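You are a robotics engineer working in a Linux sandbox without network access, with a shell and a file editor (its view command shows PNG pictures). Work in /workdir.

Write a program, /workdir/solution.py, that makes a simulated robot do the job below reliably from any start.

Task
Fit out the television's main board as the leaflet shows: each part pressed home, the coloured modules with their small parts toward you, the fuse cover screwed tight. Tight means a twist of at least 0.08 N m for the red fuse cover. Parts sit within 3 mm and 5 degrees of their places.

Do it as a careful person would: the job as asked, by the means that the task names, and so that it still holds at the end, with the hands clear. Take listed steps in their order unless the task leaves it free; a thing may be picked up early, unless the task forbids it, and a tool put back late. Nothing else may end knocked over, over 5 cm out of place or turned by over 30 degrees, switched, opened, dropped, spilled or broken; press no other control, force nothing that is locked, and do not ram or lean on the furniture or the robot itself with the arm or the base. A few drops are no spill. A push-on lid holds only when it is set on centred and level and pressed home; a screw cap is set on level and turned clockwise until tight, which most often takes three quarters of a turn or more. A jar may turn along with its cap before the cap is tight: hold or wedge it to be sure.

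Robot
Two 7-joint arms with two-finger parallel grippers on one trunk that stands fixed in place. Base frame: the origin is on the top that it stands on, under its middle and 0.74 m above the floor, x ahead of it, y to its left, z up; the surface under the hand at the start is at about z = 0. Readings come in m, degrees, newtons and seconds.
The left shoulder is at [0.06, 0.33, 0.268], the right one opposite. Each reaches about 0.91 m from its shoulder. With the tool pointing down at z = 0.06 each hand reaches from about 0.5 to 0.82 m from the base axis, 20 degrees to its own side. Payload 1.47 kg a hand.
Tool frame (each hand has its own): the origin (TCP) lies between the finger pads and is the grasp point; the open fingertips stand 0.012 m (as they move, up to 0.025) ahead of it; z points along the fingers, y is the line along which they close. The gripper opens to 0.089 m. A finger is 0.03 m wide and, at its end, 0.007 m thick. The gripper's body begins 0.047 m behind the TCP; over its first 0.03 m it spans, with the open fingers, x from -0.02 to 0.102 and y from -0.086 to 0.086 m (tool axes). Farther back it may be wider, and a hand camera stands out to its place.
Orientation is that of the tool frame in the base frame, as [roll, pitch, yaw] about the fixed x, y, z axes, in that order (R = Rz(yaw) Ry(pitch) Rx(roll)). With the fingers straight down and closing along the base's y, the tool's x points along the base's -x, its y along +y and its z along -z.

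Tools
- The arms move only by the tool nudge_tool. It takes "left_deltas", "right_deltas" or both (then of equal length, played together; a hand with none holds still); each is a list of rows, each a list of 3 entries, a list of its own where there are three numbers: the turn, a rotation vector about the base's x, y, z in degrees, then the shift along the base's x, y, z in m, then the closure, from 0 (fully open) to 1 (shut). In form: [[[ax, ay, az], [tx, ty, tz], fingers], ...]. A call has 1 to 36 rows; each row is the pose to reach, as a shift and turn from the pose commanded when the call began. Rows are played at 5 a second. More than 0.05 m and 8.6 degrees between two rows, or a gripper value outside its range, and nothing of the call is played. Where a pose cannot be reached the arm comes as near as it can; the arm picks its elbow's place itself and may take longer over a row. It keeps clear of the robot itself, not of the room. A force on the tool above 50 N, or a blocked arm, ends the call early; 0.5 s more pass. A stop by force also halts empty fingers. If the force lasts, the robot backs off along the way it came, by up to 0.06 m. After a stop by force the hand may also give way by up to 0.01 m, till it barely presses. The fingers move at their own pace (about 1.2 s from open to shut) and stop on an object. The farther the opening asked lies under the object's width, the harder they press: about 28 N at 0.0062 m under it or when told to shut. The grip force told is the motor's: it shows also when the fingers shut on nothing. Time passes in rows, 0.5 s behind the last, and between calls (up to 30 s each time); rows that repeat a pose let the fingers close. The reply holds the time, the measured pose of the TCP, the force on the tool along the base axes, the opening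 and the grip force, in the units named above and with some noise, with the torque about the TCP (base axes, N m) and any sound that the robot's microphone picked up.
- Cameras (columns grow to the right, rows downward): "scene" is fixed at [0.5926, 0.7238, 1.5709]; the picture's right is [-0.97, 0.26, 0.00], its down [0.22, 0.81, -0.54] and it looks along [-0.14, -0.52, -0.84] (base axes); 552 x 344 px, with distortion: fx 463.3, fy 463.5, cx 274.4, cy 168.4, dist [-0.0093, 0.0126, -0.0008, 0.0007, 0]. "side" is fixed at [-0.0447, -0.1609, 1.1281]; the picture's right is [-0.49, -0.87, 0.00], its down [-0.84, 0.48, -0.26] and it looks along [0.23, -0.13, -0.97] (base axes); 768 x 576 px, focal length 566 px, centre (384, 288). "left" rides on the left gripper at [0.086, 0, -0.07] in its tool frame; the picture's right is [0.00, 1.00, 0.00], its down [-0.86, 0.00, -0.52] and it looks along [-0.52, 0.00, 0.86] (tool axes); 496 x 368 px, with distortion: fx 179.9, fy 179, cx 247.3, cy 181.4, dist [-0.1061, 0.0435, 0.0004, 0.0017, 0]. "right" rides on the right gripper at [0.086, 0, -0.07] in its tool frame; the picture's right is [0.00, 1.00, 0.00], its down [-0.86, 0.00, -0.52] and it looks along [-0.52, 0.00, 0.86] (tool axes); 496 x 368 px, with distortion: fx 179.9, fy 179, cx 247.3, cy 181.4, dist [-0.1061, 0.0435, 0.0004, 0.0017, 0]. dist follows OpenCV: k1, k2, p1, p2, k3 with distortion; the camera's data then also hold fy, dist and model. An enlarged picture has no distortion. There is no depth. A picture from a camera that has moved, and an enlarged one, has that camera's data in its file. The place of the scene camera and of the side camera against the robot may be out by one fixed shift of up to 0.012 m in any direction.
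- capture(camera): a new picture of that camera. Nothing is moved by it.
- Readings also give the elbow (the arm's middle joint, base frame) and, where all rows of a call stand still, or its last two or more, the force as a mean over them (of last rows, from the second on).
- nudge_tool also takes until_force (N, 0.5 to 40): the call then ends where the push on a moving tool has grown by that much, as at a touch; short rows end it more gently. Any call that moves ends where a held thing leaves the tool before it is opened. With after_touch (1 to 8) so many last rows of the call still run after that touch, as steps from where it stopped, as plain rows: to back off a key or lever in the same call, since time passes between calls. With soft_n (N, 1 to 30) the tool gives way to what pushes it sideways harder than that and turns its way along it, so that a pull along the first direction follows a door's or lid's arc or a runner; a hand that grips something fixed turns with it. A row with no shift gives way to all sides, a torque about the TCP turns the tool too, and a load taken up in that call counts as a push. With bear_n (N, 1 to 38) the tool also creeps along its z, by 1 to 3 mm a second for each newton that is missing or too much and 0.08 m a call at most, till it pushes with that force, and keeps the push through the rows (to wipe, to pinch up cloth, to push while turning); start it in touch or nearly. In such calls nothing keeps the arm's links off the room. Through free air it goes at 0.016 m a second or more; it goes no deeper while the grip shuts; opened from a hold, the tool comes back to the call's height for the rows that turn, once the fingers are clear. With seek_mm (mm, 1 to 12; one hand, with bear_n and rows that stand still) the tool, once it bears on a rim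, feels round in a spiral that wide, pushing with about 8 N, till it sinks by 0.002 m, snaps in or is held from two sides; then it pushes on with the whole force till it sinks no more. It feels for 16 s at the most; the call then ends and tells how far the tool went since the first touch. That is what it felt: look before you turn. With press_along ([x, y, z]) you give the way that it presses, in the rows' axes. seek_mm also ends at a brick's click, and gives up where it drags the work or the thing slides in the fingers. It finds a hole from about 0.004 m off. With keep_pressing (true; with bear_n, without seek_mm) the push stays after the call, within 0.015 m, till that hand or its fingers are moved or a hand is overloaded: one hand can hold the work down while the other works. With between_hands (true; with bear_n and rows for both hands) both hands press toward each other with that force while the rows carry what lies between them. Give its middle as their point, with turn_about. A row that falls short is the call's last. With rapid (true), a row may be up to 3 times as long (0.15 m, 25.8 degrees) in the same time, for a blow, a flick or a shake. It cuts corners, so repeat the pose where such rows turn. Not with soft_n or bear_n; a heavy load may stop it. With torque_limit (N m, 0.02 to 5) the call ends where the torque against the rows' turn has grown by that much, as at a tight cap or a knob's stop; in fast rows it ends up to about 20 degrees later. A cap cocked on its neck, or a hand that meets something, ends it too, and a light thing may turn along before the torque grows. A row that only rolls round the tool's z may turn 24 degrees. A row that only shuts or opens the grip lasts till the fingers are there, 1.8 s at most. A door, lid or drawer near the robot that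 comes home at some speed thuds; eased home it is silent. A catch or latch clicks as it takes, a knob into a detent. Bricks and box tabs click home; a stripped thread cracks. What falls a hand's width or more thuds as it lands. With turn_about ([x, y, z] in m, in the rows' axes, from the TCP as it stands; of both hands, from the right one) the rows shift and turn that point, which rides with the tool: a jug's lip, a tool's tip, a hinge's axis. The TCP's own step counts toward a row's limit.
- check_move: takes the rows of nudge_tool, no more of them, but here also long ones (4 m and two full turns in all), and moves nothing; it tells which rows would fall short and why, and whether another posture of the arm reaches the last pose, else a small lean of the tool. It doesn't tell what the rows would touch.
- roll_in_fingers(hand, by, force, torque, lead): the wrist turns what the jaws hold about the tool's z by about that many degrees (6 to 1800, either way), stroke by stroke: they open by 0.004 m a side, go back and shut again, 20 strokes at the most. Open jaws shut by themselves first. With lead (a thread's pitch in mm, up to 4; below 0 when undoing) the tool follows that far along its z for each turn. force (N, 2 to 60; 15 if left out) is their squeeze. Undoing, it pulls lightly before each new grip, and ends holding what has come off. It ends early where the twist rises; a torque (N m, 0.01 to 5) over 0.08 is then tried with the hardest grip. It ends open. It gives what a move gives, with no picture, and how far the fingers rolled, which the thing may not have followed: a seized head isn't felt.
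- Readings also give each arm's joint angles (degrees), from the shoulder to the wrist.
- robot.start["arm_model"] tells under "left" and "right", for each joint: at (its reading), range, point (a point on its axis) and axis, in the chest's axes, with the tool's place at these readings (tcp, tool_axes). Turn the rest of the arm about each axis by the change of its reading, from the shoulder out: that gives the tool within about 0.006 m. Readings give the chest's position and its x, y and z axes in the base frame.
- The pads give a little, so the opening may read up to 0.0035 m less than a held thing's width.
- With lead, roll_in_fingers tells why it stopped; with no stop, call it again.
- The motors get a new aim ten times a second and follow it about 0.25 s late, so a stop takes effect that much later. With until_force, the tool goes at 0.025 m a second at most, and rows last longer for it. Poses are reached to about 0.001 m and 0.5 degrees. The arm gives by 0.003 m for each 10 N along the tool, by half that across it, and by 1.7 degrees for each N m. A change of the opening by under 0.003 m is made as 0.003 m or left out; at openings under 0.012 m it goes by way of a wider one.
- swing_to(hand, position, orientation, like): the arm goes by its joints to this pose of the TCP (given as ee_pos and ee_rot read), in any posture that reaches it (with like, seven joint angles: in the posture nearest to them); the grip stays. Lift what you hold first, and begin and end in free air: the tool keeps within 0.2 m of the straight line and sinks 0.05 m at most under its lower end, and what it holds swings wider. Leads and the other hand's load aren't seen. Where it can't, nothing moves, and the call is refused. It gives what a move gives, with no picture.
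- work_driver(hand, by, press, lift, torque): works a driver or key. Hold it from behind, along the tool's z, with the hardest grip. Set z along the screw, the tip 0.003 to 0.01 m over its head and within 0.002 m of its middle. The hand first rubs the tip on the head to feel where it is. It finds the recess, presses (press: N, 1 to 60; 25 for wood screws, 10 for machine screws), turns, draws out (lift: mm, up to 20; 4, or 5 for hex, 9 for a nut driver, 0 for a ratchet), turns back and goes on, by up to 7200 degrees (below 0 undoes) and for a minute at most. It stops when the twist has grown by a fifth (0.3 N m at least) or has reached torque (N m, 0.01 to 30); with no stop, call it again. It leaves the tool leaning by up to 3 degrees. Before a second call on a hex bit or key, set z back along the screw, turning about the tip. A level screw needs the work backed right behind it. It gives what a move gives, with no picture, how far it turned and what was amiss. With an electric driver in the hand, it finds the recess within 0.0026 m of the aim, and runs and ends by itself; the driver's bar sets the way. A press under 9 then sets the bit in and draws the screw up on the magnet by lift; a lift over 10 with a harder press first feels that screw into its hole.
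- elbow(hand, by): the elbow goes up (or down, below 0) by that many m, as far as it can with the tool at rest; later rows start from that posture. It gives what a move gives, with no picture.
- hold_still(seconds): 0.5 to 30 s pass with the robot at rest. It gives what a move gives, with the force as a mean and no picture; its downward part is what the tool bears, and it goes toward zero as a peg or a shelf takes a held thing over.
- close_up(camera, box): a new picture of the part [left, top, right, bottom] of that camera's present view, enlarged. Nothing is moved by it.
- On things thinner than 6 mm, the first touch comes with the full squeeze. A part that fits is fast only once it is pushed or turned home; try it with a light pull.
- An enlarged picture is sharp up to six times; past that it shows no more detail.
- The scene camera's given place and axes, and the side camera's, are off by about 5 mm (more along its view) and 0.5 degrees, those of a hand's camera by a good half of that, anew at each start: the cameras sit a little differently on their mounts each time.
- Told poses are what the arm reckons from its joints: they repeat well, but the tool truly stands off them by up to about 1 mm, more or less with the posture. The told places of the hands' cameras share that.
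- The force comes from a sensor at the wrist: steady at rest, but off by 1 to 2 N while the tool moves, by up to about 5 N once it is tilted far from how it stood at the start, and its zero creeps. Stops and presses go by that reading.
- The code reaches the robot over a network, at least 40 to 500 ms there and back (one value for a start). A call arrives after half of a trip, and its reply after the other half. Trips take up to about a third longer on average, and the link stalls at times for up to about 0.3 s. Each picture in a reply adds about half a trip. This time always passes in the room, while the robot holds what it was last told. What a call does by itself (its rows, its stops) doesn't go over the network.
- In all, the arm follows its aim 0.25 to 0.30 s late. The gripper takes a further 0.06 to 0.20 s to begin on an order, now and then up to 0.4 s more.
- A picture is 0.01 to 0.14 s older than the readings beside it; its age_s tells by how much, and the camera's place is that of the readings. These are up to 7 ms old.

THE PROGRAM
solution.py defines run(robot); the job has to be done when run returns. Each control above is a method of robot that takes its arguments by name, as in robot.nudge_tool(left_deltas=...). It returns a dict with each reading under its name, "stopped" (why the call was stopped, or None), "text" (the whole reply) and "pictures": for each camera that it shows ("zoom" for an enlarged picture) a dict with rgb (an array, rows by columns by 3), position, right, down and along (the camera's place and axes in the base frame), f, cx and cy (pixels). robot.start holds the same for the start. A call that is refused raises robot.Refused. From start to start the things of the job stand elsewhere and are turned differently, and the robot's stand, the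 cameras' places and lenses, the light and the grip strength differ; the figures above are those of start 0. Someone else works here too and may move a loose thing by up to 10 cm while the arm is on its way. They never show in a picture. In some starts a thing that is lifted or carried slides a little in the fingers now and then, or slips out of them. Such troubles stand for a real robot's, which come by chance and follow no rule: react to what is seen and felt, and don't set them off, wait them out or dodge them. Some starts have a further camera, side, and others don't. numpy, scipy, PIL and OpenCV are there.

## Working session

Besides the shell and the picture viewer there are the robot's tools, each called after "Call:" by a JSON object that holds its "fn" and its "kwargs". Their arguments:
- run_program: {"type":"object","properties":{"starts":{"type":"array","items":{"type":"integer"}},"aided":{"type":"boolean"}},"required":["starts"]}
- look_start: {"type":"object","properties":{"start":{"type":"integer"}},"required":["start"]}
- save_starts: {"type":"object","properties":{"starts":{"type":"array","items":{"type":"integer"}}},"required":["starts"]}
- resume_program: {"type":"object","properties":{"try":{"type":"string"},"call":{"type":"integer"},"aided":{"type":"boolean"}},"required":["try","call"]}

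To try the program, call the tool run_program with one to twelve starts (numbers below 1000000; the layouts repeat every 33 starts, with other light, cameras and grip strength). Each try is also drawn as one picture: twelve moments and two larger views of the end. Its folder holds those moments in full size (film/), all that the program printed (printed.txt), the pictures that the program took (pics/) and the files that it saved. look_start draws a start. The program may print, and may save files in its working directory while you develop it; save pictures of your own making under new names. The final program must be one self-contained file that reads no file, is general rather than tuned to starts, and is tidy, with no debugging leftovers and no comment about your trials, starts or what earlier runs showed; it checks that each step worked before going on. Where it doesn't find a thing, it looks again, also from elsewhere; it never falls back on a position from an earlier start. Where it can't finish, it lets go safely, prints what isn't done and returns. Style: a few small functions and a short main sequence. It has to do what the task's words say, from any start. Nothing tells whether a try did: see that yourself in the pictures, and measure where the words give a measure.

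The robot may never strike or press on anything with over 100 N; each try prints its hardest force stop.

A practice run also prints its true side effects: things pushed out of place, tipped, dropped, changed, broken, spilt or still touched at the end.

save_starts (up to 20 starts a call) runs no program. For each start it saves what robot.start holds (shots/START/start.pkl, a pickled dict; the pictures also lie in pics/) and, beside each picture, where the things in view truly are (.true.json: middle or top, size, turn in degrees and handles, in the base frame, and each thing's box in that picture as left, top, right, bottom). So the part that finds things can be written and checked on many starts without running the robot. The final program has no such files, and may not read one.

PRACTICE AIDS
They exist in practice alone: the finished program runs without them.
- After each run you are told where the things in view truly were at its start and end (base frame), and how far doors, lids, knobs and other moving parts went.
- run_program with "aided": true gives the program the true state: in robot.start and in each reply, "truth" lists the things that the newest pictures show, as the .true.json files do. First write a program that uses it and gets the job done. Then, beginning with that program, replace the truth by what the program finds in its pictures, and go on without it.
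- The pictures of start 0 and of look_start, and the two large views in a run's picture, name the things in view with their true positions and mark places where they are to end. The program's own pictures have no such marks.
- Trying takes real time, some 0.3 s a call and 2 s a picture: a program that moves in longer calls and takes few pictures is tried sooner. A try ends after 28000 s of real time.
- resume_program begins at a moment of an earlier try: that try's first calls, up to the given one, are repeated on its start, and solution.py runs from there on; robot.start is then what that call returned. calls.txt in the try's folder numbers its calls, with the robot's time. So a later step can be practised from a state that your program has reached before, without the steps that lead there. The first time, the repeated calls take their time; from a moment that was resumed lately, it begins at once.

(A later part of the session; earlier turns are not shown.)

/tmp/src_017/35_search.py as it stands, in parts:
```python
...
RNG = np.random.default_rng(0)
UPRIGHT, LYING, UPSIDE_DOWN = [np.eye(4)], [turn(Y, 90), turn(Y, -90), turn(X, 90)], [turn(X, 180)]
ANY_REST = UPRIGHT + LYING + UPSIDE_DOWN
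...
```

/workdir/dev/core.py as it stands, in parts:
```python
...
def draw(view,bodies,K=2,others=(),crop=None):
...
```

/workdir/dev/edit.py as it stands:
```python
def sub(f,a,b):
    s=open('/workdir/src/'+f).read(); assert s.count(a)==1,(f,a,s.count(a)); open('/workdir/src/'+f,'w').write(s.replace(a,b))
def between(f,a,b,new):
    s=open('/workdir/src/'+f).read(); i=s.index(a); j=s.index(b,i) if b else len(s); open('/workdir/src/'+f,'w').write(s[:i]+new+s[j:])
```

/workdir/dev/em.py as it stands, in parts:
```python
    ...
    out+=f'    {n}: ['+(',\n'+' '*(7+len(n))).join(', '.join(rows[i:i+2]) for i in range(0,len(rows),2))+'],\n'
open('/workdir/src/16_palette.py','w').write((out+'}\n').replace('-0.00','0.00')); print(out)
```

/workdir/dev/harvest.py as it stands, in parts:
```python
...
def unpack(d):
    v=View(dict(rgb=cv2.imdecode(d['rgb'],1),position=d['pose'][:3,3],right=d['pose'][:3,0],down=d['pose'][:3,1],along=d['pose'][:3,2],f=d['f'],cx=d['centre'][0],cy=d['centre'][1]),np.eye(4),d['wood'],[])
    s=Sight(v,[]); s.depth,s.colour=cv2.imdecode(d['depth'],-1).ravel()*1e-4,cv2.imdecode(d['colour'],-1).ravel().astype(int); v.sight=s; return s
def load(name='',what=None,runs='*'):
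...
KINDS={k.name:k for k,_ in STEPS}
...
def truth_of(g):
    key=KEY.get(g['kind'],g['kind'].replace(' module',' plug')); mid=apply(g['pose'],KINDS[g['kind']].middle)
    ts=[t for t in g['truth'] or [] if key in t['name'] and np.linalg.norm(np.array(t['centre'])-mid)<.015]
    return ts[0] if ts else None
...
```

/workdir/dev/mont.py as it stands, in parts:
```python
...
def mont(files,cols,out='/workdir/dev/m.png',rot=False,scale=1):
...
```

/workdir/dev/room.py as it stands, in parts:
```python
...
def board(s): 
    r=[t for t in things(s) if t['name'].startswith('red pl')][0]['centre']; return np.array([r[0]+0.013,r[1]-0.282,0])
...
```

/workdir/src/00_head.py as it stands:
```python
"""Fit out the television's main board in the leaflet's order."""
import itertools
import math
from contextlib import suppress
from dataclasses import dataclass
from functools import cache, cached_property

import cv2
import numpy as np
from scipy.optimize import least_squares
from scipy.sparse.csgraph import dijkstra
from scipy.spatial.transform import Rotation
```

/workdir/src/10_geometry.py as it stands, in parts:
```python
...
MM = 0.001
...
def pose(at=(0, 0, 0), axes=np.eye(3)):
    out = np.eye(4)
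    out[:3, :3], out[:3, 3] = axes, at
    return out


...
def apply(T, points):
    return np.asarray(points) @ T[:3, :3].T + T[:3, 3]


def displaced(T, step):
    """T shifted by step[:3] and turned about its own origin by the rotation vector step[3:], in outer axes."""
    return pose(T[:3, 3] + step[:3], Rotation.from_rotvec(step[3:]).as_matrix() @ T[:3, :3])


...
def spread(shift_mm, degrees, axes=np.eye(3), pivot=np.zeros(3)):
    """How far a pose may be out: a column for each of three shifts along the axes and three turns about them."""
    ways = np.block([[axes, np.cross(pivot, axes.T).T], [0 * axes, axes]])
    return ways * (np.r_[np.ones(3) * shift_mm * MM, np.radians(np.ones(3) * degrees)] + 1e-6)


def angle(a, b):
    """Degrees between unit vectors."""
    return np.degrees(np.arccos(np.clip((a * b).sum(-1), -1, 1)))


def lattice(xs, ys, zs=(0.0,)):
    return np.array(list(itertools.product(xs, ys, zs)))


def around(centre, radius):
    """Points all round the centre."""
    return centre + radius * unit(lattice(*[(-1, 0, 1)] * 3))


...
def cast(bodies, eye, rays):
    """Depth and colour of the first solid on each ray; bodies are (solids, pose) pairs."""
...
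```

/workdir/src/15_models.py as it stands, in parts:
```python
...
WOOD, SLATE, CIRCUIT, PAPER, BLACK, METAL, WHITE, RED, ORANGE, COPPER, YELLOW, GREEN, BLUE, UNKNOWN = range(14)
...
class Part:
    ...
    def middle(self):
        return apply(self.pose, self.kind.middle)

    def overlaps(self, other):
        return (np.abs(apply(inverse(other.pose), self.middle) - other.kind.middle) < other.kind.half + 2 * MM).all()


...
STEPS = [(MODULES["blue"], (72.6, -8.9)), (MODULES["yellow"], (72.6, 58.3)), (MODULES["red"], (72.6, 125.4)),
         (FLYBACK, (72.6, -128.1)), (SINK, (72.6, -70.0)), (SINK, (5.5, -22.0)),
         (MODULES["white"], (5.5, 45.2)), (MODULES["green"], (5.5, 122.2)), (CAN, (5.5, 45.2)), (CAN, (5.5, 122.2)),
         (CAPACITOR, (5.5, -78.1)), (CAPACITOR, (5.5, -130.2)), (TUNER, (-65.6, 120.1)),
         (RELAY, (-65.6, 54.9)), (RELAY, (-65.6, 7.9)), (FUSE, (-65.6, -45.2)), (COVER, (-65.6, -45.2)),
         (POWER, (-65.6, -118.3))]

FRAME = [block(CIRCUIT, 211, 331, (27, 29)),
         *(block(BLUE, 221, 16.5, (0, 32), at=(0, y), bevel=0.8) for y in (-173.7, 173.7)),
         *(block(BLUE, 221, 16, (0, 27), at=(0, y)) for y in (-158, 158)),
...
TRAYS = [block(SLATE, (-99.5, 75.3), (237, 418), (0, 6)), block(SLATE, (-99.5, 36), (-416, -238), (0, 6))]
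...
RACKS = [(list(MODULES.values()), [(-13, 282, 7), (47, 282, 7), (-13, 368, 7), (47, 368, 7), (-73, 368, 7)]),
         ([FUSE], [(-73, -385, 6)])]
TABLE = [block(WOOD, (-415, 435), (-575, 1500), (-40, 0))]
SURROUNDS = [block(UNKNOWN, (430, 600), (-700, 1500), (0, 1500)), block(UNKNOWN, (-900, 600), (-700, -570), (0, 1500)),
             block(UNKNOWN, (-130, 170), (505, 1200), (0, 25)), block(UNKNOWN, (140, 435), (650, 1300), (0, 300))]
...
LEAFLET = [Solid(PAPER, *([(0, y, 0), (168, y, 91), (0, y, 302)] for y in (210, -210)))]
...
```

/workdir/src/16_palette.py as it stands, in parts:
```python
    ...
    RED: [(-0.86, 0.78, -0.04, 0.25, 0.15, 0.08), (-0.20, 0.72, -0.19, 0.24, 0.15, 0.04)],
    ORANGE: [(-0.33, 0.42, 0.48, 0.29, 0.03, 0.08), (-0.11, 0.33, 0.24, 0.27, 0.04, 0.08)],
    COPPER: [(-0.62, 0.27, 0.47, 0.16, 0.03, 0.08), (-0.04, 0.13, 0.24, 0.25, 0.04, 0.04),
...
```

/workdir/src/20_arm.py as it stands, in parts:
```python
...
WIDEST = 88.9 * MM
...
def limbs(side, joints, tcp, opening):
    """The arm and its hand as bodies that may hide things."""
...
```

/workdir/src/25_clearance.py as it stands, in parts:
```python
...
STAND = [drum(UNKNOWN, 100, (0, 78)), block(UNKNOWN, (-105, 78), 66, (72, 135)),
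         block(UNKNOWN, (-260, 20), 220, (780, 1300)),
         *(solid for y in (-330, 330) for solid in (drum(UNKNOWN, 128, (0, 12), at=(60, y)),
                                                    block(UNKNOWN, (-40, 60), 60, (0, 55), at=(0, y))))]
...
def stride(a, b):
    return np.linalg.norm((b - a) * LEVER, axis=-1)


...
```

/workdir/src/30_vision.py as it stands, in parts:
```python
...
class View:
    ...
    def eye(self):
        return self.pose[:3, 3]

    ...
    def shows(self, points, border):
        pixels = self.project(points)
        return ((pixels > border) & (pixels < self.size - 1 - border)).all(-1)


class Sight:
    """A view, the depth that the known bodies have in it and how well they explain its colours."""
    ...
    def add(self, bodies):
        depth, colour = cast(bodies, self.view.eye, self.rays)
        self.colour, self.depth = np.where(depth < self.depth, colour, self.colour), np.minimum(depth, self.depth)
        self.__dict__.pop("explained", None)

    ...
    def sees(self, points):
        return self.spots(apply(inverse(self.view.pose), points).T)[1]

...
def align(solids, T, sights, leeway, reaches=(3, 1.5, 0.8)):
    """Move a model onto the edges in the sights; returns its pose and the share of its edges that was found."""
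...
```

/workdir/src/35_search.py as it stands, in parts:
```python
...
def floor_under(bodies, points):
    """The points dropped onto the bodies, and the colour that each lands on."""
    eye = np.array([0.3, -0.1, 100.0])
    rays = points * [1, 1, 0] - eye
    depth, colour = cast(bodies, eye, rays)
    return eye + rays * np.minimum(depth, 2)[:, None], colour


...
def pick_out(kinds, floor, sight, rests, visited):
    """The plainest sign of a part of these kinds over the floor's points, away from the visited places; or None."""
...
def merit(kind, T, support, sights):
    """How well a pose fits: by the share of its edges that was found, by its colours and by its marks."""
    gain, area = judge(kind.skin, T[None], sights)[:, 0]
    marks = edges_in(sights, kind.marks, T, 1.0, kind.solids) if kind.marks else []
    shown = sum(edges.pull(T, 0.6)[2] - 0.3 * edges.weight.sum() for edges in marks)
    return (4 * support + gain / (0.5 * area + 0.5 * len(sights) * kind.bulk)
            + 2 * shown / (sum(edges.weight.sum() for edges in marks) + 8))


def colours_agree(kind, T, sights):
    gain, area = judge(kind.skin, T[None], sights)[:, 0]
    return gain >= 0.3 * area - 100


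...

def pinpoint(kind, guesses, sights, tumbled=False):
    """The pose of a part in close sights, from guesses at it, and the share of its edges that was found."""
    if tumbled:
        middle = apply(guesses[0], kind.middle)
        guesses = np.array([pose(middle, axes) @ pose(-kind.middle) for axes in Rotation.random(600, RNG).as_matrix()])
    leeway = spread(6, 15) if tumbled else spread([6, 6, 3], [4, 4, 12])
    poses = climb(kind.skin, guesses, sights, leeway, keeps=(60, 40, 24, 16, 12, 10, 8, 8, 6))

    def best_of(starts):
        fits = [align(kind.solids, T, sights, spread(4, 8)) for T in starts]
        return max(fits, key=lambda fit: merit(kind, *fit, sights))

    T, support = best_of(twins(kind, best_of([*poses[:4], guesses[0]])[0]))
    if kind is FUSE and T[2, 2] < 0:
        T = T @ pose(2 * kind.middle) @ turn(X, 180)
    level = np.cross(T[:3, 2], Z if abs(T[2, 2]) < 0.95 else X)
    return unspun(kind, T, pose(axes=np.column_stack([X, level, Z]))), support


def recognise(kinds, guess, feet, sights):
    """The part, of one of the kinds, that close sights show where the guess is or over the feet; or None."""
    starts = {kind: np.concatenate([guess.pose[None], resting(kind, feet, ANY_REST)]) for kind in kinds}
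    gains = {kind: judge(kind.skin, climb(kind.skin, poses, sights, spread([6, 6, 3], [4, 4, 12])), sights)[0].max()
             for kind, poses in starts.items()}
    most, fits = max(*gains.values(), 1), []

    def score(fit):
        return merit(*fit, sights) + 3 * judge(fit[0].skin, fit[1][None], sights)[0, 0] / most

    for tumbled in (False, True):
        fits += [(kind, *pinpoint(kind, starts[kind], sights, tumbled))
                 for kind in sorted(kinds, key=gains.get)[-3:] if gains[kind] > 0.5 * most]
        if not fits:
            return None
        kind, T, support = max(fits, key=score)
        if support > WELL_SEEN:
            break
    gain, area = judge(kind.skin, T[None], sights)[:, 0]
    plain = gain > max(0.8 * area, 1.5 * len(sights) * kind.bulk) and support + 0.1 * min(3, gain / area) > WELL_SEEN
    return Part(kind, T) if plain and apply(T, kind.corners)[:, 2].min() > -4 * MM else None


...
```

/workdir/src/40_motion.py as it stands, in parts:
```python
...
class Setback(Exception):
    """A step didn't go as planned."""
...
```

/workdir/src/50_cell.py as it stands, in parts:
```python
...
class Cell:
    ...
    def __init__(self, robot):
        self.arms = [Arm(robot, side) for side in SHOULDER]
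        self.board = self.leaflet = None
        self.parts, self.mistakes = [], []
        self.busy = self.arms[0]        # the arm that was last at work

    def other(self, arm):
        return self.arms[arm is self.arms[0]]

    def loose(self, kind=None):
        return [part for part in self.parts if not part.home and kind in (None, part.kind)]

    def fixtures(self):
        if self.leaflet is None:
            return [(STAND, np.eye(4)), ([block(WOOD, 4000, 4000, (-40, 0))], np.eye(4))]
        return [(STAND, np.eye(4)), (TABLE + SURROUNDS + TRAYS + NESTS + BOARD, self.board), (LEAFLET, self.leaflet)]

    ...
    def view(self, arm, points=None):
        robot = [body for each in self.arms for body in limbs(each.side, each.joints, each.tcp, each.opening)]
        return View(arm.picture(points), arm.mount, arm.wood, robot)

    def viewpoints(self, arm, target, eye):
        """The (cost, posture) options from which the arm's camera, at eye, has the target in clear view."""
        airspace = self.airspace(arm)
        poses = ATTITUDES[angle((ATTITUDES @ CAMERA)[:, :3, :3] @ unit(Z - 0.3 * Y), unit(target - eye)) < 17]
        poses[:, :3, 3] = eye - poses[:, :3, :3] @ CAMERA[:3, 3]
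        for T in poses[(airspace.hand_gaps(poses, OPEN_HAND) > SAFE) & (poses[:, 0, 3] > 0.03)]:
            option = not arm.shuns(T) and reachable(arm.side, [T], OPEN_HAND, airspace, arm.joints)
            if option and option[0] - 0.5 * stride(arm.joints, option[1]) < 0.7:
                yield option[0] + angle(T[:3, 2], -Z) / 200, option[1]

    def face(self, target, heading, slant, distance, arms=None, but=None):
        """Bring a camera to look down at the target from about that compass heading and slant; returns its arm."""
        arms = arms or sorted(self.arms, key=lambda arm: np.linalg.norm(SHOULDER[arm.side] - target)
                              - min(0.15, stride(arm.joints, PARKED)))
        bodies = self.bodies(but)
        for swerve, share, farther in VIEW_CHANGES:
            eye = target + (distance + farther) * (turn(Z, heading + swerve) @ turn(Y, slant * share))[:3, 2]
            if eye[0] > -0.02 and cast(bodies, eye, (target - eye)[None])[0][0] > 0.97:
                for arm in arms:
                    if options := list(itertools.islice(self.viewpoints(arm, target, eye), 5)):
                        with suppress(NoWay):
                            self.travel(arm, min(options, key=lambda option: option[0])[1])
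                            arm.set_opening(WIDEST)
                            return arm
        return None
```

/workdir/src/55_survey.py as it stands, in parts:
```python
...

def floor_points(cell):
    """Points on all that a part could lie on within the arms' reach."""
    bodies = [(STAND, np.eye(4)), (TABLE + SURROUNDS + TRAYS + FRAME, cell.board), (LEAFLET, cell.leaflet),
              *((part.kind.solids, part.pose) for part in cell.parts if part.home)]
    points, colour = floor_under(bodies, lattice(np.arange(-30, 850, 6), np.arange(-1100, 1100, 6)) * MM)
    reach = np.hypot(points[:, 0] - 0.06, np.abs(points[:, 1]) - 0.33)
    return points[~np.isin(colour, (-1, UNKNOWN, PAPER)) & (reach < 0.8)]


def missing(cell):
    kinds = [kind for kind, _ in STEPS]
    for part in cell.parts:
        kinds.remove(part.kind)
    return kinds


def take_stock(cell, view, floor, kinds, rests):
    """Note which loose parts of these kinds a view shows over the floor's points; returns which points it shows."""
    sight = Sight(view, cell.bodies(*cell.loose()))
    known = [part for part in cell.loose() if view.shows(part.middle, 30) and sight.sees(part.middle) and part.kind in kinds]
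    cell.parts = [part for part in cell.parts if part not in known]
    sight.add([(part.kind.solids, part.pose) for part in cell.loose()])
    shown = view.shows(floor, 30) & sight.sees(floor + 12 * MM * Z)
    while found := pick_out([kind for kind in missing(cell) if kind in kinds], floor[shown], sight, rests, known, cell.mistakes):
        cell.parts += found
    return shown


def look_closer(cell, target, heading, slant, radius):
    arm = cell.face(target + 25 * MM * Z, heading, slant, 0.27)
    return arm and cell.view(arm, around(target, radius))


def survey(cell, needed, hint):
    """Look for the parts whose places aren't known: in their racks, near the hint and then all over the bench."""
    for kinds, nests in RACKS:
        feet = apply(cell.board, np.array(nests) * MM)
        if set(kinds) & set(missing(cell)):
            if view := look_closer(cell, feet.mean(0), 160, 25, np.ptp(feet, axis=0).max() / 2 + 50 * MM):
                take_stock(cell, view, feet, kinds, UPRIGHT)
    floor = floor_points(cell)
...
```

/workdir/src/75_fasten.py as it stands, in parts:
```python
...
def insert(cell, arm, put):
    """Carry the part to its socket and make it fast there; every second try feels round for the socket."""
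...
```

```bash
cd /workdir/dev; cat > /tmp/e.py <<'E'
from edit import *
sub('35_search.py','''    return (4 * support + gain / (0.5 * area + 0.5 * len(sights) * kind.bulk)
''','''    return (4 * support + gain / (0.5 * area + 0.5 * len(sights) * kind.bulk) + 0.6 * (np.abs(T[2, :3]).max() > 0.9995)
''')
sub('35_search.py','''"""How well a pose fits: by the share of its edges that was found, by its colours and by its marks."""''','''"""How likely a pose is: by the share of its edges that was found, its colours, its marks, and if it is plumb."""''')
sub('35_search.py','''def pinpoint(''','''def plumb(kind, T):
    """The pose turned about the part's middle so that its steepest axis is vertical."""
    axis = T[:3, np.abs(T[2, :3]).argmax()]
    return displaced(T @ pose(kind.middle), np.r_[0, 0, 0, np.cross(axis, Z) / axis[2]]) @ pose(-kind.middle)


def pinpoint(''')
sub('35_search.py','''        fits = [align(kind.solids, T, sights, spread(4, 8)) for T in starts]
''','''        fits = [align(kind.solids, T, sights, spread(4, 8)) for T in starts]
        fits += [align(kind.solids, plumb(kind, T), sights, spread(4, [0.1, 0.1, 8])) for T, _ in fits]
''')
sub('35_search.py','1.5 * len(sights) * kind.bulk','0.7 * len(sights) * kind.bulk')
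E
PYTHONPATH=. python3 /tmp/e.py; cd ..; cat dev/core.py; python3 - <<'E'
import sys; sys.path.insert(0,'dev')
from harvest import *
for g in load('relay','free','017_start0'):
    k=KINDS[g['kind']]
    print(g['call'],apply(g['pose'],k.corners)[:,2].min()*1e3,g['pose'][:3,2].round(2),g['support'],truth_of(g))
E
cat dev/t17.py | head -30
```

```text
import glob,json,pickle,sys,time
sys.path.insert(0,'/workdir/dev')
for _f in sorted(glob.glob('/workdir/src/[0-8]*.py')): exec(compile(open(_f).read(),_f,'exec'))
from mont import mont
np.set_printoptions(precision=2,suppress=True,linewidth=200)
def pic(f):
    d=json.load(open(f[:-4]+'.json')); d['rgb']=cv2.imread(f)[...,::-1].copy(); return d
def draw(view,bodies,K=2,others=(),crop=None):
    sight=Sight(view,list(others))
    im=cv2.resize(view.rgb[...,::-1].astype(np.uint8),None,fx=K,fy=K,interpolation=cv2.INTER_CUBIC); allp=[]
    for solids,T in bodies:
        e=Edges(sight,solids,T,1); p,w=e.points,e.weight
        uv=(view.project(apply(T,p))+0.5)*K-0.5; allp+=list(uv)
        for q,ww in zip(uv,w): cv2.circle(im,tuple(int(round(c*16)) for c in q),14,(0,255,0) if ww>.7 else (255,0,255),-1,cv2.LINE_AA,4)
    if crop and allp:
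        lo=np.maximum(np.min(allp,0)-crop,0).astype(int); hi=(np.max(allp,0)+crop).astype(int); im=im[lo[1]:hi[1],lo[0]:hi[0]]
    return im
def fit_dims(make,dims,items,sig=3.0,reaches=(2,1,1,0.6),fixed=(),leeway=None,verbose=True):
    """items: list of [T,views]; make(dims)->solids. Joint fit of dims and each item's pose."""
    keys=[k for k in dims if k not in fixed]; dims=dict(dims); d0=dict(dims); n=len(keys)
    leeway=spread([5,5,0.3],[.1,.1,5]) if leeway is None else leeway; leeway=leeway.diagonal(); T0=[it[0] for it in items]
    for reach in reaches:
        base=make(dims); pert=[make({**dims,k:dims[k]+1e-3}) for k in keys]; rows=[]
        for ii,(T,views) in enumerate(items):
            for v in views:
                eye=apply(inverse(T),v.eye)
                def pts(solids):
                    out=[]
                    for s,b in zip(solids,base):
                        if s.edges.shape!=b.edges.shape: s=b
                        o=s.outline(eye); ob=b.outline(eye)
                        if len(o[0])!=len(ob[0]): o=ob
                        out.append(o[0]+o[1])
                    return np.concatenate(out)
                allp=pts(base); v.sight=getattr(v,'sight',None) or Sight(v,list(getattr(v,'others',()))); e=Edges(v.sight,base,T,reach); p,w=e.points,e.weight
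                if len(p)<5: continue
                from scipy.spatial import cKDTree
                idx=cKDTree(allp).query(p)[1]
                width,pix,nor,where,st=e.width,e.pixels,e.normal,e.where,e.strength
                J=np.zeros((len(p),n+6*len(items)))
                for j in range(n):
                    ch=[i for i,(s,b) in enumerate(zip(pert[j],base)) if s.edges.shape!=b.edges.shape or s.bevel!=b.bevel or not np.array_equal(s.edges,b.edges)]
                    if ch: J[:,j]=((v.project(apply(T,pts([pert[j][i] if i in ch else base[i] for i in range(len(base))])[idx]))-pix)*nor).sum(1)/1e-3
                for j in range(6): J[:,n+6*ii+j]=((v.project(apply(displaced(T,np.eye(6)[j]*1e-6),p))-pix)*nor).sum(1)/1e-6
                rows.append((J,where,st,w,width))
        x=np.zeros(n+6*len(items)); pw=np.r_[np.full(n,sig),np.tile(leeway,len(items))]**-2.
        xp=np.r_[[d0[k]-dims[k] for k in keys],np.concatenate([step_between(it[0],t0) for it,t0 in zip(items,T0)])]
        for narrow in (.6,.5,.4,.35,.3,.3,.3,.3):
            A=np.diag(pw); b=pw*(xp-x); fs=0;tt=0
            for J,where,st,w,width in rows:
                sg=max(.7,narrow*width); miss=where-(J@x)[:,None]; sh=st*np.exp(-.5*(miss/sg)**2); su=sh.sum(1); m=(sh*miss).sum(1)/(su+1e-9); tr=w*su/(su+.15)/(2*sg)**2
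                A+=J.T@(J*tr[:,None]); b+=J.T@(m*tr); fs+=w@sh.max(1); tt+=w.sum()
            x+=np.linalg.solve(A,b)
        for j,k in enumerate(keys): dims[k]+=x[j]
        for ii,it in enumerate(items): it[0]=displaced(it[0],x[n+6*ii:n+6*ii+6])
    sd=np.sqrt(np.diag(np.linalg.inv(A)))
    if verbose: print('support %.2f'%(fs/tt),' '.join('%s=%.2f%s'%(k,dims[k],'?' if sd[j]>0.3 else '') for j,k in enumerate(keys)))
    return dims
def dataset(run):
    d=pickle.load(open(run+'/data.pkl','rb'))
    for v in d['views']: v['pic']['rgb']=cv2.imdecode(v['pic']['rgb'],1)
    return d
828 1.1910627843805741 [ 0.95 -0.3  -0.  ] 0.4587130391702966 {'name': 'orange relay', 'centre': [0.094, -0.433, 0.009], 'size': [0.022, 0.018, 0.035], 'yaw': 73.0, 'tilt': 90, 'foot_top_z': [0.0, 0.018]}
834 1.146724430617939 [ 0.96 -0.28  0.01] 0.34290071526924476 {'name': 'orange relay', 'centre': [0.094, -0.433, 0.009], 'size': [0.022, 0.018, 0.035], 'yaw': 73.0, 'tilt': 90, 'foot_top_z': [0.0, 0.018]}
979 1.1104336166184656 [0.04 1.   0.01] 0.46756867785293543 {'name': 'orange relay', 'centre': [0.556, -0.543, 0.009], 'size': [0.022, 0.018, 0.035], 'yaw': 178.0, 'tilt': 90, 'foot_top_z': [0.0, 0.018]}
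1004 0.8401234165969478 [ 0.5   0.87 -0.  ] 0.41985614593360365 {'name': 'orange relay', 'centre': [0.478, -0.57, 0.009], 'size': [0.022, 0.018, 0.035], 'yaw': 150.0, 'tilt': 90, 'foot_top_z': [0.0, 0.018]}
1031 0.9901495717360083 [0.01 0.01 1.  ] 0.5531387376668188 {'name': 'orange relay', 'centre': [0.44, -0.589, 0.018], 'size': [0.022, 0.018, 0.035], 'yaw': -29.0, 'tilt': 0, 'foot_top_z': [0.0, 0.035]}
1086 35.72026810086133 [ 0.52 -0.85  0.08] 0.12688205500512637 None
1164 20.677604845135367 [-0.09  0.08  0.99] 0.3733962362821158 None
1211 27.94432984240402 [ 0.07 -0.05 -1.  ] 0.6103253820249855 None
1211 28.59462751383398 [-0.02 -0.06 -1.  ] 0.750939929230464 None
1256 34.20367454951188 [ 0.01 -0.16  0.99] 0.21635344082741828 None
1303 26.705262447832162 [-0.29  0.1  -0.95] 0.3048974556261837 None
1329 17.071589534981328 [-0.35  0.05 -0.94] 0.20100600616382716 None
1475 6.155711848738237 [ 0.96 -0.21 -0.17] 0.35353266057168636 None
1499 0.8072639610919117 [ 0.96 -0.3  -0.  ] 0.47379747157079677 {'name': 'orange relay', 'centre': [0.094, -0.433, 0.009], 'size': [0.022, 0.018, 0.035], 'yaw': 73.0, 'tilt': 90, 'foot_top_z': [0.0, 0.018]}
1505 0.9872208551819136 [ 0.95 -0.3   0.01] 0.4004203486661529 {'name': 'orange relay', 'centre': [0.094, -0.433, 0.009], 'size': [0.022, 0.018, 0.035], 'yaw': 73.0, 'tilt': 90, 'foot_top_z': [0.0, 0.018]}
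1546 0.766930242007904 [ 0.96 -0.29  0.  ] 0.4921823333594189 {'name': 'orange relay', 'centre': [0.094, -0.433, 0.009], 'size': [0.022, 0.018, 0.035], 'yaw': 73.0, 'tilt': 90, 'foot_top_z': [0.0, 0.018]}
1552 1.2182503213424531 [ 0.96 -0.28  0.  ] 0.3188713575979999 {'name': 'orange relay', 'centre': [0.094, -0.433, 0.009], 'size': [0.022, 0.018, 0.035], 'yaw': 73.0, 'tilt': 90, 'foot_top_z': [0.0, 0.018]}
1630 32.958664648058075 [0.1  0.06 0.99] 0.30919850174152264 None
from core import *
from rec import *
def zooms(run,a,b,size=330):
    R=records(run); out=[]
    for k,(nm,kw,r) in enumerate(R):
        if nm=='close_up' and a<=k<=b:
            im=unslim(r)['pictures']['zoom']['rgb'][...,::-1]; f=size/max(im.shape); im=cv2.resize(im,None,fx=f,fy=f,interpolation=cv2.INTER_AREA); cv2.putText(im,'%s %d'%(run[4:],k),(3,14),0,.45,(0,255,255),1); out.append(im)
    return out
if __name__=='__main__':
    ims=[]; size=330
    for a in sys.argv[1:]:
        if a.isdigit(): size=int(a); continue
        run,lo,hi=a.split(':'); ims+=zooms(run,int(lo),int(hi),size)
    mont(ims,min(len(ims),2000//size)); print(len(ims))
```

```bash
cd /workdir; export OMP_NUM_THREADS=1 OPENBLAS_NUM_THREADS=1; cp /tmp/R.pkl /tmp/R0.pkl; time python3 dev/t33.py '017*' 2>&1 | awk '$0!~/False None/' | cut -c1-330
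```

```text
225 cpu [1.54 6.65]
017_start0 295 heat sink False tuner None [('white m', 0.39, 5.7, 11282.0, 2.4, 6.3), ('tuner', 0.6, 7.4, 15532.0, 3.4, 6.1)]
017_start1 69 blue module True capacitor None [('capacit', 0.26, 5.5, 9365.0, 3.0, 5.4), ('blue mo', 0.39, 6.0, 9904.0, 3.0, 5.5), ('capacit', 0.38, 6.3, 10174.0, 3.2, 5.9), ('blue mo', 0.37, 6.0, 10108.0, 3.0, 5.6)]
017_start2 430 white module False tuner None [('yellow ', 0.2, 4.0, 7239.0, 2.0, 4.0), ('tuner', 0.49, 6.0, 12014.0, 2.7, 4.7), ('white m', 0.25, 5.7, 12943.0, 2.9, 7.2), ('yellow ', 0.2, 3.8, 6447.0, 1.8, 3.6), ('tuner', 0.49, 6.0, 12006.0, 2.7, 4.7), ('white m', 0.29, 5.5, 11957.0, 2.6, 6.6)]
017_start4 1428 fuse True fuse [3.39 0.35 7.03] [('fuse', 0.54, 5.5, 649.0, 2.8, 2.8)]
017_start5 357 flyback transformer True flyback transformer [ 1.56  0.3  21.07] [('white m', 0.1, 3.8, 8480.0, 2.0, 4.7), ('power t', 0.14, 3.8, 10424.0, 2.4, 3.1), ('flyback', 0.38, 4.8, 12547.0, 2.4, 3.2), ('white m', 0.12, 3.8, 8238.0, 2.0, 4.6), ('power t', 0.14, 3.2, 10312.0, 2.3, 3.0), ('flyback', 0.37, 4.5, 14044.0, 2.7, 
017_start5 383 flyback transformer True flyback transformer [ 0.25  0.55 10.7 ] [('power t', 0.15, 4.7, 14652.0, 2.9, 4.3), ('flyback', 0.5, 6.4, 18553.0, 3.2, 4.7), ('power t', 0.15, 4.8, 14073.0, 3.2, 4.1), ('flyback', 0.5, 6.4, 18553.0, 3.2, 4.7)]
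017_start5 1136 capacitor True None None [('blue mo', 0.47, 4.4, 2516.0, 3.2, 1.4), ('capacit', 0.61, 4.3, 2115.0, 1.4, 1.2), ('blue mo', 0.39, 3.8, 3394.0, 2.9, 1.9), ('capacit', 0.61, 4.3, 2115.0, 1.4, 1.2)]
real	3m27.715s
user	6m38.875s
sys	0m3.627s
```

```bash
cd /workdir; export OMP_NUM_THREADS=1 OPENBLAS_NUM_THREADS=1; cat > dev/t34.py <<'E'
from harvest import *
ims=[]
for a in sys.argv[1:]:
    run,call=a.split(':'); g=[g for g in load('','free',run) if g['call']==int(call)][0]
    k=KINDS[g['kind']]; ss=[unpack(d) for d in g['sights']]; guess=Part(k,g['guess'])
    z=apply(g['pose'],k.corners)[:,2].min(); r=recognise([k],guess,[guess.middle*[1,1,0]+Z*(0 if z<.004 else .006 if z<.012 else .029)],ss)
    print(a,truth_of(g),apply(g['pose'],k.middle),r and r.middle)
    for T in (g['pose'],r.pose if r else g['pose']):
        for s in ss[:2]:
            im=draw(s.view,[(k.solids,T)],K=2,crop=70); f=400/max(im.shape); ims.append(cv2.resize(im,None,fx=f,fy=f,interpolation=cv2.INTER_AREA))
mont(ims,4)
E
python3 dev/t34.py 017_start1:69 017_start4:1428 017_start5:357 017_start5:1136
```

```text
017_start1:69 {'name': 'blue plug-in module', 'centre': [0.407, 0.228, 0.032], 'size': [0.046, 0.012, 0.049], 'yaw': -90.0, 'tilt': 0, 'foot_top_z': [0.007, 0.056]} [0.41 0.23 0.03] [0.41 0.23 0.03]
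017_start4:1428 {'name': 'long fuse', 'centre': [0.237, -0.325, 0.022], 'size': [0.006, 0.006, 0.032], 'yaw': -90.0, 'tilt': 0, 'foot_top_z': [0.006, 0.038]} [ 0.24 -0.33  0.02] [ 0.24 -0.32  0.02]
017_start5:357 {'name': 'flyback transformer', 'centre': [0.682, -0.378, 0.016], 'size': [0.046, 0.031, 0.06], 'yaw': 111.0, 'tilt': 90, 'foot_top_z': [-0.009, 0.041]} [ 0.68 -0.38  0.02] [ 0.68 -0.38  0.02]
017_start5:1136 {'name': 'smoothing capacitor', 'centre': [0.113, 0.276, 0.012], 'size': [0.025, 0.024, 0.042], 'yaw': -37.0, 'tilt': 90, 'foot_top_z': [-0.004, 0.029]} [0.11 0.28 0.01] [0.11 0.28 0.01]
```

View /workdir/dev/m.png

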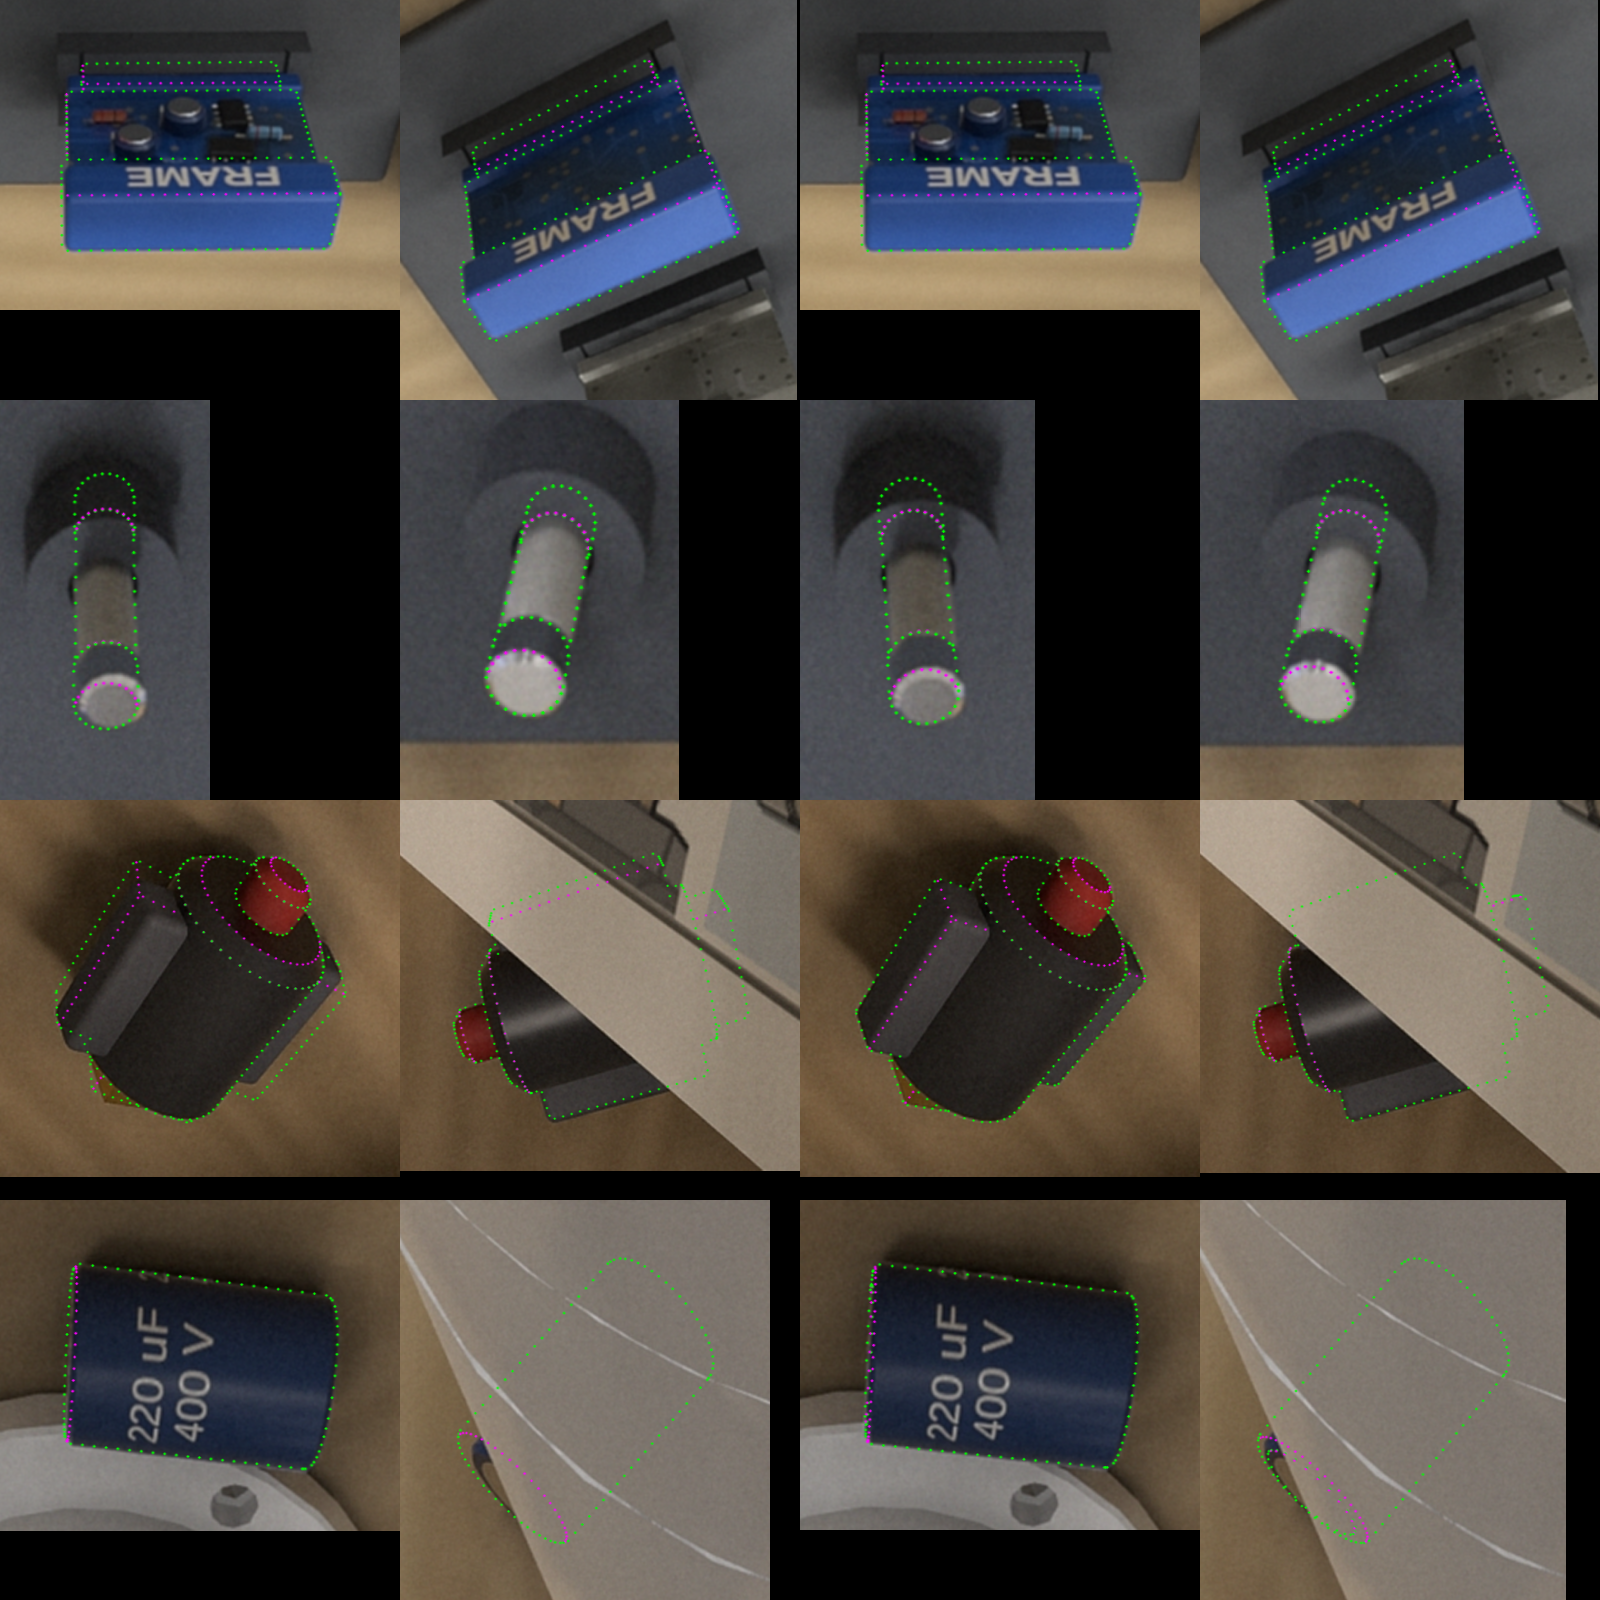

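```bash
cd /workdir/dev; cat > /tmp/e.py <<'E'
from edit import *
sub('00_head.py','from scipy.spatial.transform','from scipy.spatial.distance import cdist\nfrom scipy.spatial.transform')
sub('16_palette.py','''    ORANGE: [(-0.33, 0.42, 0.48, 0.29, 0.03, 0.08), (-0.11, 0.33, 0.24, 0.27, 0.04, 0.08)],''',
'''    ORANGE: [(-0.33, 0.42, 0.48, 0.29, 0.03, 0.08), (-0.11, 0.33, 0.24, 0.27, 0.04, 0.08),
             (0.30, 0.08, -0.06, 0.20, 0.08, 0.10)],''')
sub('50_cell.py','''        self.parts, self.mistakes = [], []
''','''        self.parts = []
        self.hints = []                 # places near which a part was lost
''')
sub('50_cell.py','''    def fixtures(self):''','''    def forget(self, part):
        if part in self.parts:
            self.parts.remove(part)
            self.hints = [part.middle, self.busy.tcp[:3, 3]]

    def fixtures(self):''')
sub('50_cell.py','''            if option and option[0] - 0.5 * stride(arm.joints, option[1]) < 0.7:
                yield option[0] + angle(T[:3, 2], -Z) / 200, option[1]
''','''            if option and option[0] - 0.5 * stride(arm.joints, option[1]) < 0.7:
                if cast(limbs(arm.side, option[1], T, WIDEST), eye, around(target, 10 * MM) - eye)[0].min() > 1:
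                    yield option[0] + angle(T[:3, 2], -Z) / 200, option[1]
''')
between('55_survey.py','def floor_points(cell):',None,'''def floor_points(cell):
    """Points on all that a part could lie on within the arms' reach; on the board too once one has been lost."""
    bodies = [(STAND, np.eye(4)), (TABLE + SURROUNDS + TRAYS + FRAME, cell.board), (LEAFLET, cell.leaflet),
              *((part.kind.solids, part.pose) for part in cell.parts if part.home)]
    points, colour = floor_under(bodies, lattice(np.arange(-30, 850, 6), np.arange(-1100, 1100, 6)) * MM)
    reach = np.hypot(points[:, 0] - 0.06, np.abs(points[:, 1]) - 0.33)
    return points[~np.isin(colour, (-1, UNKNOWN, PAPER)) & (reach < 0.8) & ((colour != CIRCUIT) | bool(cell.hints))]


def missing(cell, kinds=KINDS):
    """Those of the kinds of which a part's place isn't known."""
    known = [part.kind for part in cell.parts]
    return [kind for kind in kinds if known.count(kind) < KINDS[kind]]


def telling_headings(part):
    """The two sides from which a part shows which way round it is."""
    axis = part.pose[:3, 0 if abs(part.pose[2, 2]) > 0.7 else 2]
    heading = np.degrees(np.arctan2(axis[1], axis[0]))
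    return heading + 12, heading + 168


def inspect(cell, guess, kinds):
    """Look closely, from two sides, at a guess; the part of those kinds that is there takes its place and is returned."""
    cell.forget(guess)
    part, sights, headings = guess, [], []
    while part and (fresh := [heading for heading in telling_headings(part)
                              if all(abs((heading - used + 180) % 360 - 180) > 50 for used in headings)]):
        headings += fresh
        for heading in fresh:
            if arm := cell.face(part.middle, heading, 34, 0.21):
                sights.append(Sight(cell.view(arm, around(part.middle, part.kind.radius + 22 * MM)), cell.bodies()))
        feet = floor_under([(TABLE + TRAYS + FRAME, cell.board)], part.middle[None])[0]
        part = recognise(missing(cell, kinds), part, feet, sights) if sights else None
    if part:
        cell.parts = [other for other in cell.parts if other.home or not other.overlaps(part)] + [part]
    return part


def take_stock(cell, view, floor, kinds, rests, visited):
    """Note the parts of those kinds that a view shows over the floor's points; returns which points it shows."""
    sight = Sight(view, cell.bodies(*cell.loose()))
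    for part in cell.loose():
        if not colours_agree(part.kind, part.pose, [sight]):
            cell.forget(part)
    sight.add([(part.kind.solids, part.pose) for part in cell.loose()])
    shown = view.shows(floor, 30) & sight.sees(floor + 12 * MM * Z)
    while guess := pick_out(missing(cell, kinds), floor[shown], sight, rests, visited):
        visited.append(guess.middle)
        if part := inspect(cell, guess, kinds):
            sight.add([(part.kind.solids, part.pose)])
    return shown


def look_closer(cell, target, heading, radius):
    arm = cell.face(target + 25 * MM * Z, heading, 23, 0.27)
    return arm and cell.view(arm, around(target, radius))


def search_racks(cell):
    for kinds, nests in RACKS:
        feet = apply(cell.board, np.array(nests) * MM)
        if missing(cell, kinds):
            if view := look_closer(cell, feet.mean(0), 160, np.ptp(feet, axis=0).max() / 2 + 50 * MM):
                take_stock(cell, view, feet, kinds, UPRIGHT, [])


def survey(cell, needed, seat):
    """Look for the parts whose places aren't known: in the racks, where one was lost, in its socket and all round."""
    search_racks(cell)
    floor, visited = floor_points(cell), []
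    spots = floor[::17]
    apart = cdist(spots[:, :2], spots[:, :2])
    doubt = sum(weight * np.exp(-(np.linalg.norm((spots - centre)[:, :2], axis=1) / width) ** 2)
                for weight, centre, width in [(1, cell.board[:3, 3], 0.6), *((20, hint, 0.15) for hint in cell.hints)])
    for looks in range(45):
        if looks and not missing(cell) or looks >= 20 and cell.loose(needed):
            break
        if looks % 20 == 3 and cell.hints and missing(cell, [needed]):
            inspect(cell, Part(needed, seat), [needed])
        if looks % 15 == 14:
            visited.clear()
        best = ((apart < 0.13) @ doubt).argmax()
        doubt[apart[best] < 0.1] *= 0.4
        if view := look_closer(cell, spots[best], RNG.uniform(0, 360), 0.15):
            doubt[take_stock(cell, view, floor, KINDS, ANY_REST, visited)[::17]] *= 0.05
    if not cell.loose(needed):
        raise Setback(f"no {needed.name} is to be found")
''')
sub('15_models.py','''
FRAME = [''','''KINDS = Counter(kind for kind, _ in STEPS)

FRAME = [''')
sub('00_head.py','from contextlib','from collections import Counter\nfrom contextlib')
sub('50_cell.py','def face(self, target, heading, slant, distance, arms=None, but=None):','def face(self, target, heading, slant, distance, arms=None):')
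sub('50_cell.py','bodies = self.bodies(but)\n        for swerve','bodies = self.bodies()\n        for swerve')
E
PYTHONPATH=. python3 /tmp/e.py; cd ..; sed -n 1,60p dev/looks.py; grep -n KINDS dev/*.py | cut -d: -f1 | uniq | tr '\n' ' '
```

```text
from core import *
from label1 import NAMES
from cover import Fake
def read(run):
    h=open(run+'/looks.pkl','rb'); out=[]
    while True:
        try: out.append(pickle.load(h))
        except (EOFError,pickle.UnpicklingError): break
    truth={}
    for d in out:
        for t in d['truth']:
            if t['name'][:6] in NAMES: truth[tuple(np.round(t['centre'],2))]=(NAMES[t['name'][:6]],np.array(t['centre']))
    return out,list(truth.values())
def view_of(d):
    P=d['pose']; return View(dict(rgb=cv2.imdecode(d['rgb'],1),position=P[:3,3],right=P[:3,0],down=P[:3,1],along=P[:3,2],f=d['f'],cx=d['centre'][0],cy=d['centre'][1]),np.eye(4),d['wood'],[b for a in d['arms'] for b in limbs(*a)])
def cell_of(d):
    c=Cell(Fake); c.board,c.leaflet=d['board'],d['leaflet']; return c
def test(run):
    looks,truth=read(run); floor=floor_points(cell_of(looks[0])); rows=[]
    for d in looks:
        if d['rack']: continue
        c=cell_of(d); v=view_of(d); mods=[Part(k,pose(p)@turn(Z,0)@pose(-k.middle)) for k,p in truth if 'module' in k.name or k is FUSE]; c.parts=list(mods)
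        shown=take_stock(c,v,floor,[k for k,_ in STEPS if k not in [m.kind for m in mods]],ANY_REST)
        bare=Sight(v,c.fixtures()); found=[p for p in c.parts if p not in mods]
        for p in found:
            t=[(k,np.linalg.norm(q-p.middle)) for k,q in truth if np.linalg.norm(q-p.middle)<.022]
            g,a=bare.judge(p.kind.skin,p.pose[None])[:,0]; sup=align(p.kind.solids,p.pose,[bare],spread(1,2),(2,))[1]
            rows.append((run[5:],d['call'],p.kind.name,'ok' if t and t[0][0] is p.kind else 'WRONG '+t[0][0].name if t else 'cover' if p.kind is COVER else 'FALSE',g/(a+1),a,sup,t[0][1]*1e3 if t else 0,(p.middle*1e3).round()))
        for k,q in truth:
            if k not in [m.kind for m in mods] and not any(p.kind is k and np.linalg.norm(q-p.middle)<.022 for p in found):
                near=np.linalg.norm((floor-q)[:,:2],axis=1)<.008
                if shown[near].mean()>.5: rows.append((run[5:],d['call'],k.name,'MISSED',0,0,0,0,(q*1e3).round()))
    return rows
if __name__=='__main__':
    from multiprocessing import Pool
    t=time.time(); rows=sum(Pool(2).map(test,[r for a in sys.argv[1:] for r in sorted(glob.glob(f'runs/{a}*'))],1),[]); print('time',time.time()-t)
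    for name in dict.fromkeys(k.name for k,_ in STEPS):
        T=np.array([r[4:8] for r in rows if r[2]==name and r[3] in('ok','cover')])
        if len(T): print('%-20s n=%3d'%(name,len(T)),'g/a',np.percentile(T[:,0],[0,5,50]),'sup',np.percentile(T[:,2],[0,5,50]),'err',np.percentile(T[:,3],[50,95,100]).round(1))
    for r in rows:
        if r[3] not in('ok','cover'): print(*r[:4],'%.2f %.0f %.2f'%r[4:7],r[8])
dev/harvest.py dev/t27.py dev/t33.py dev/t34.py 
```

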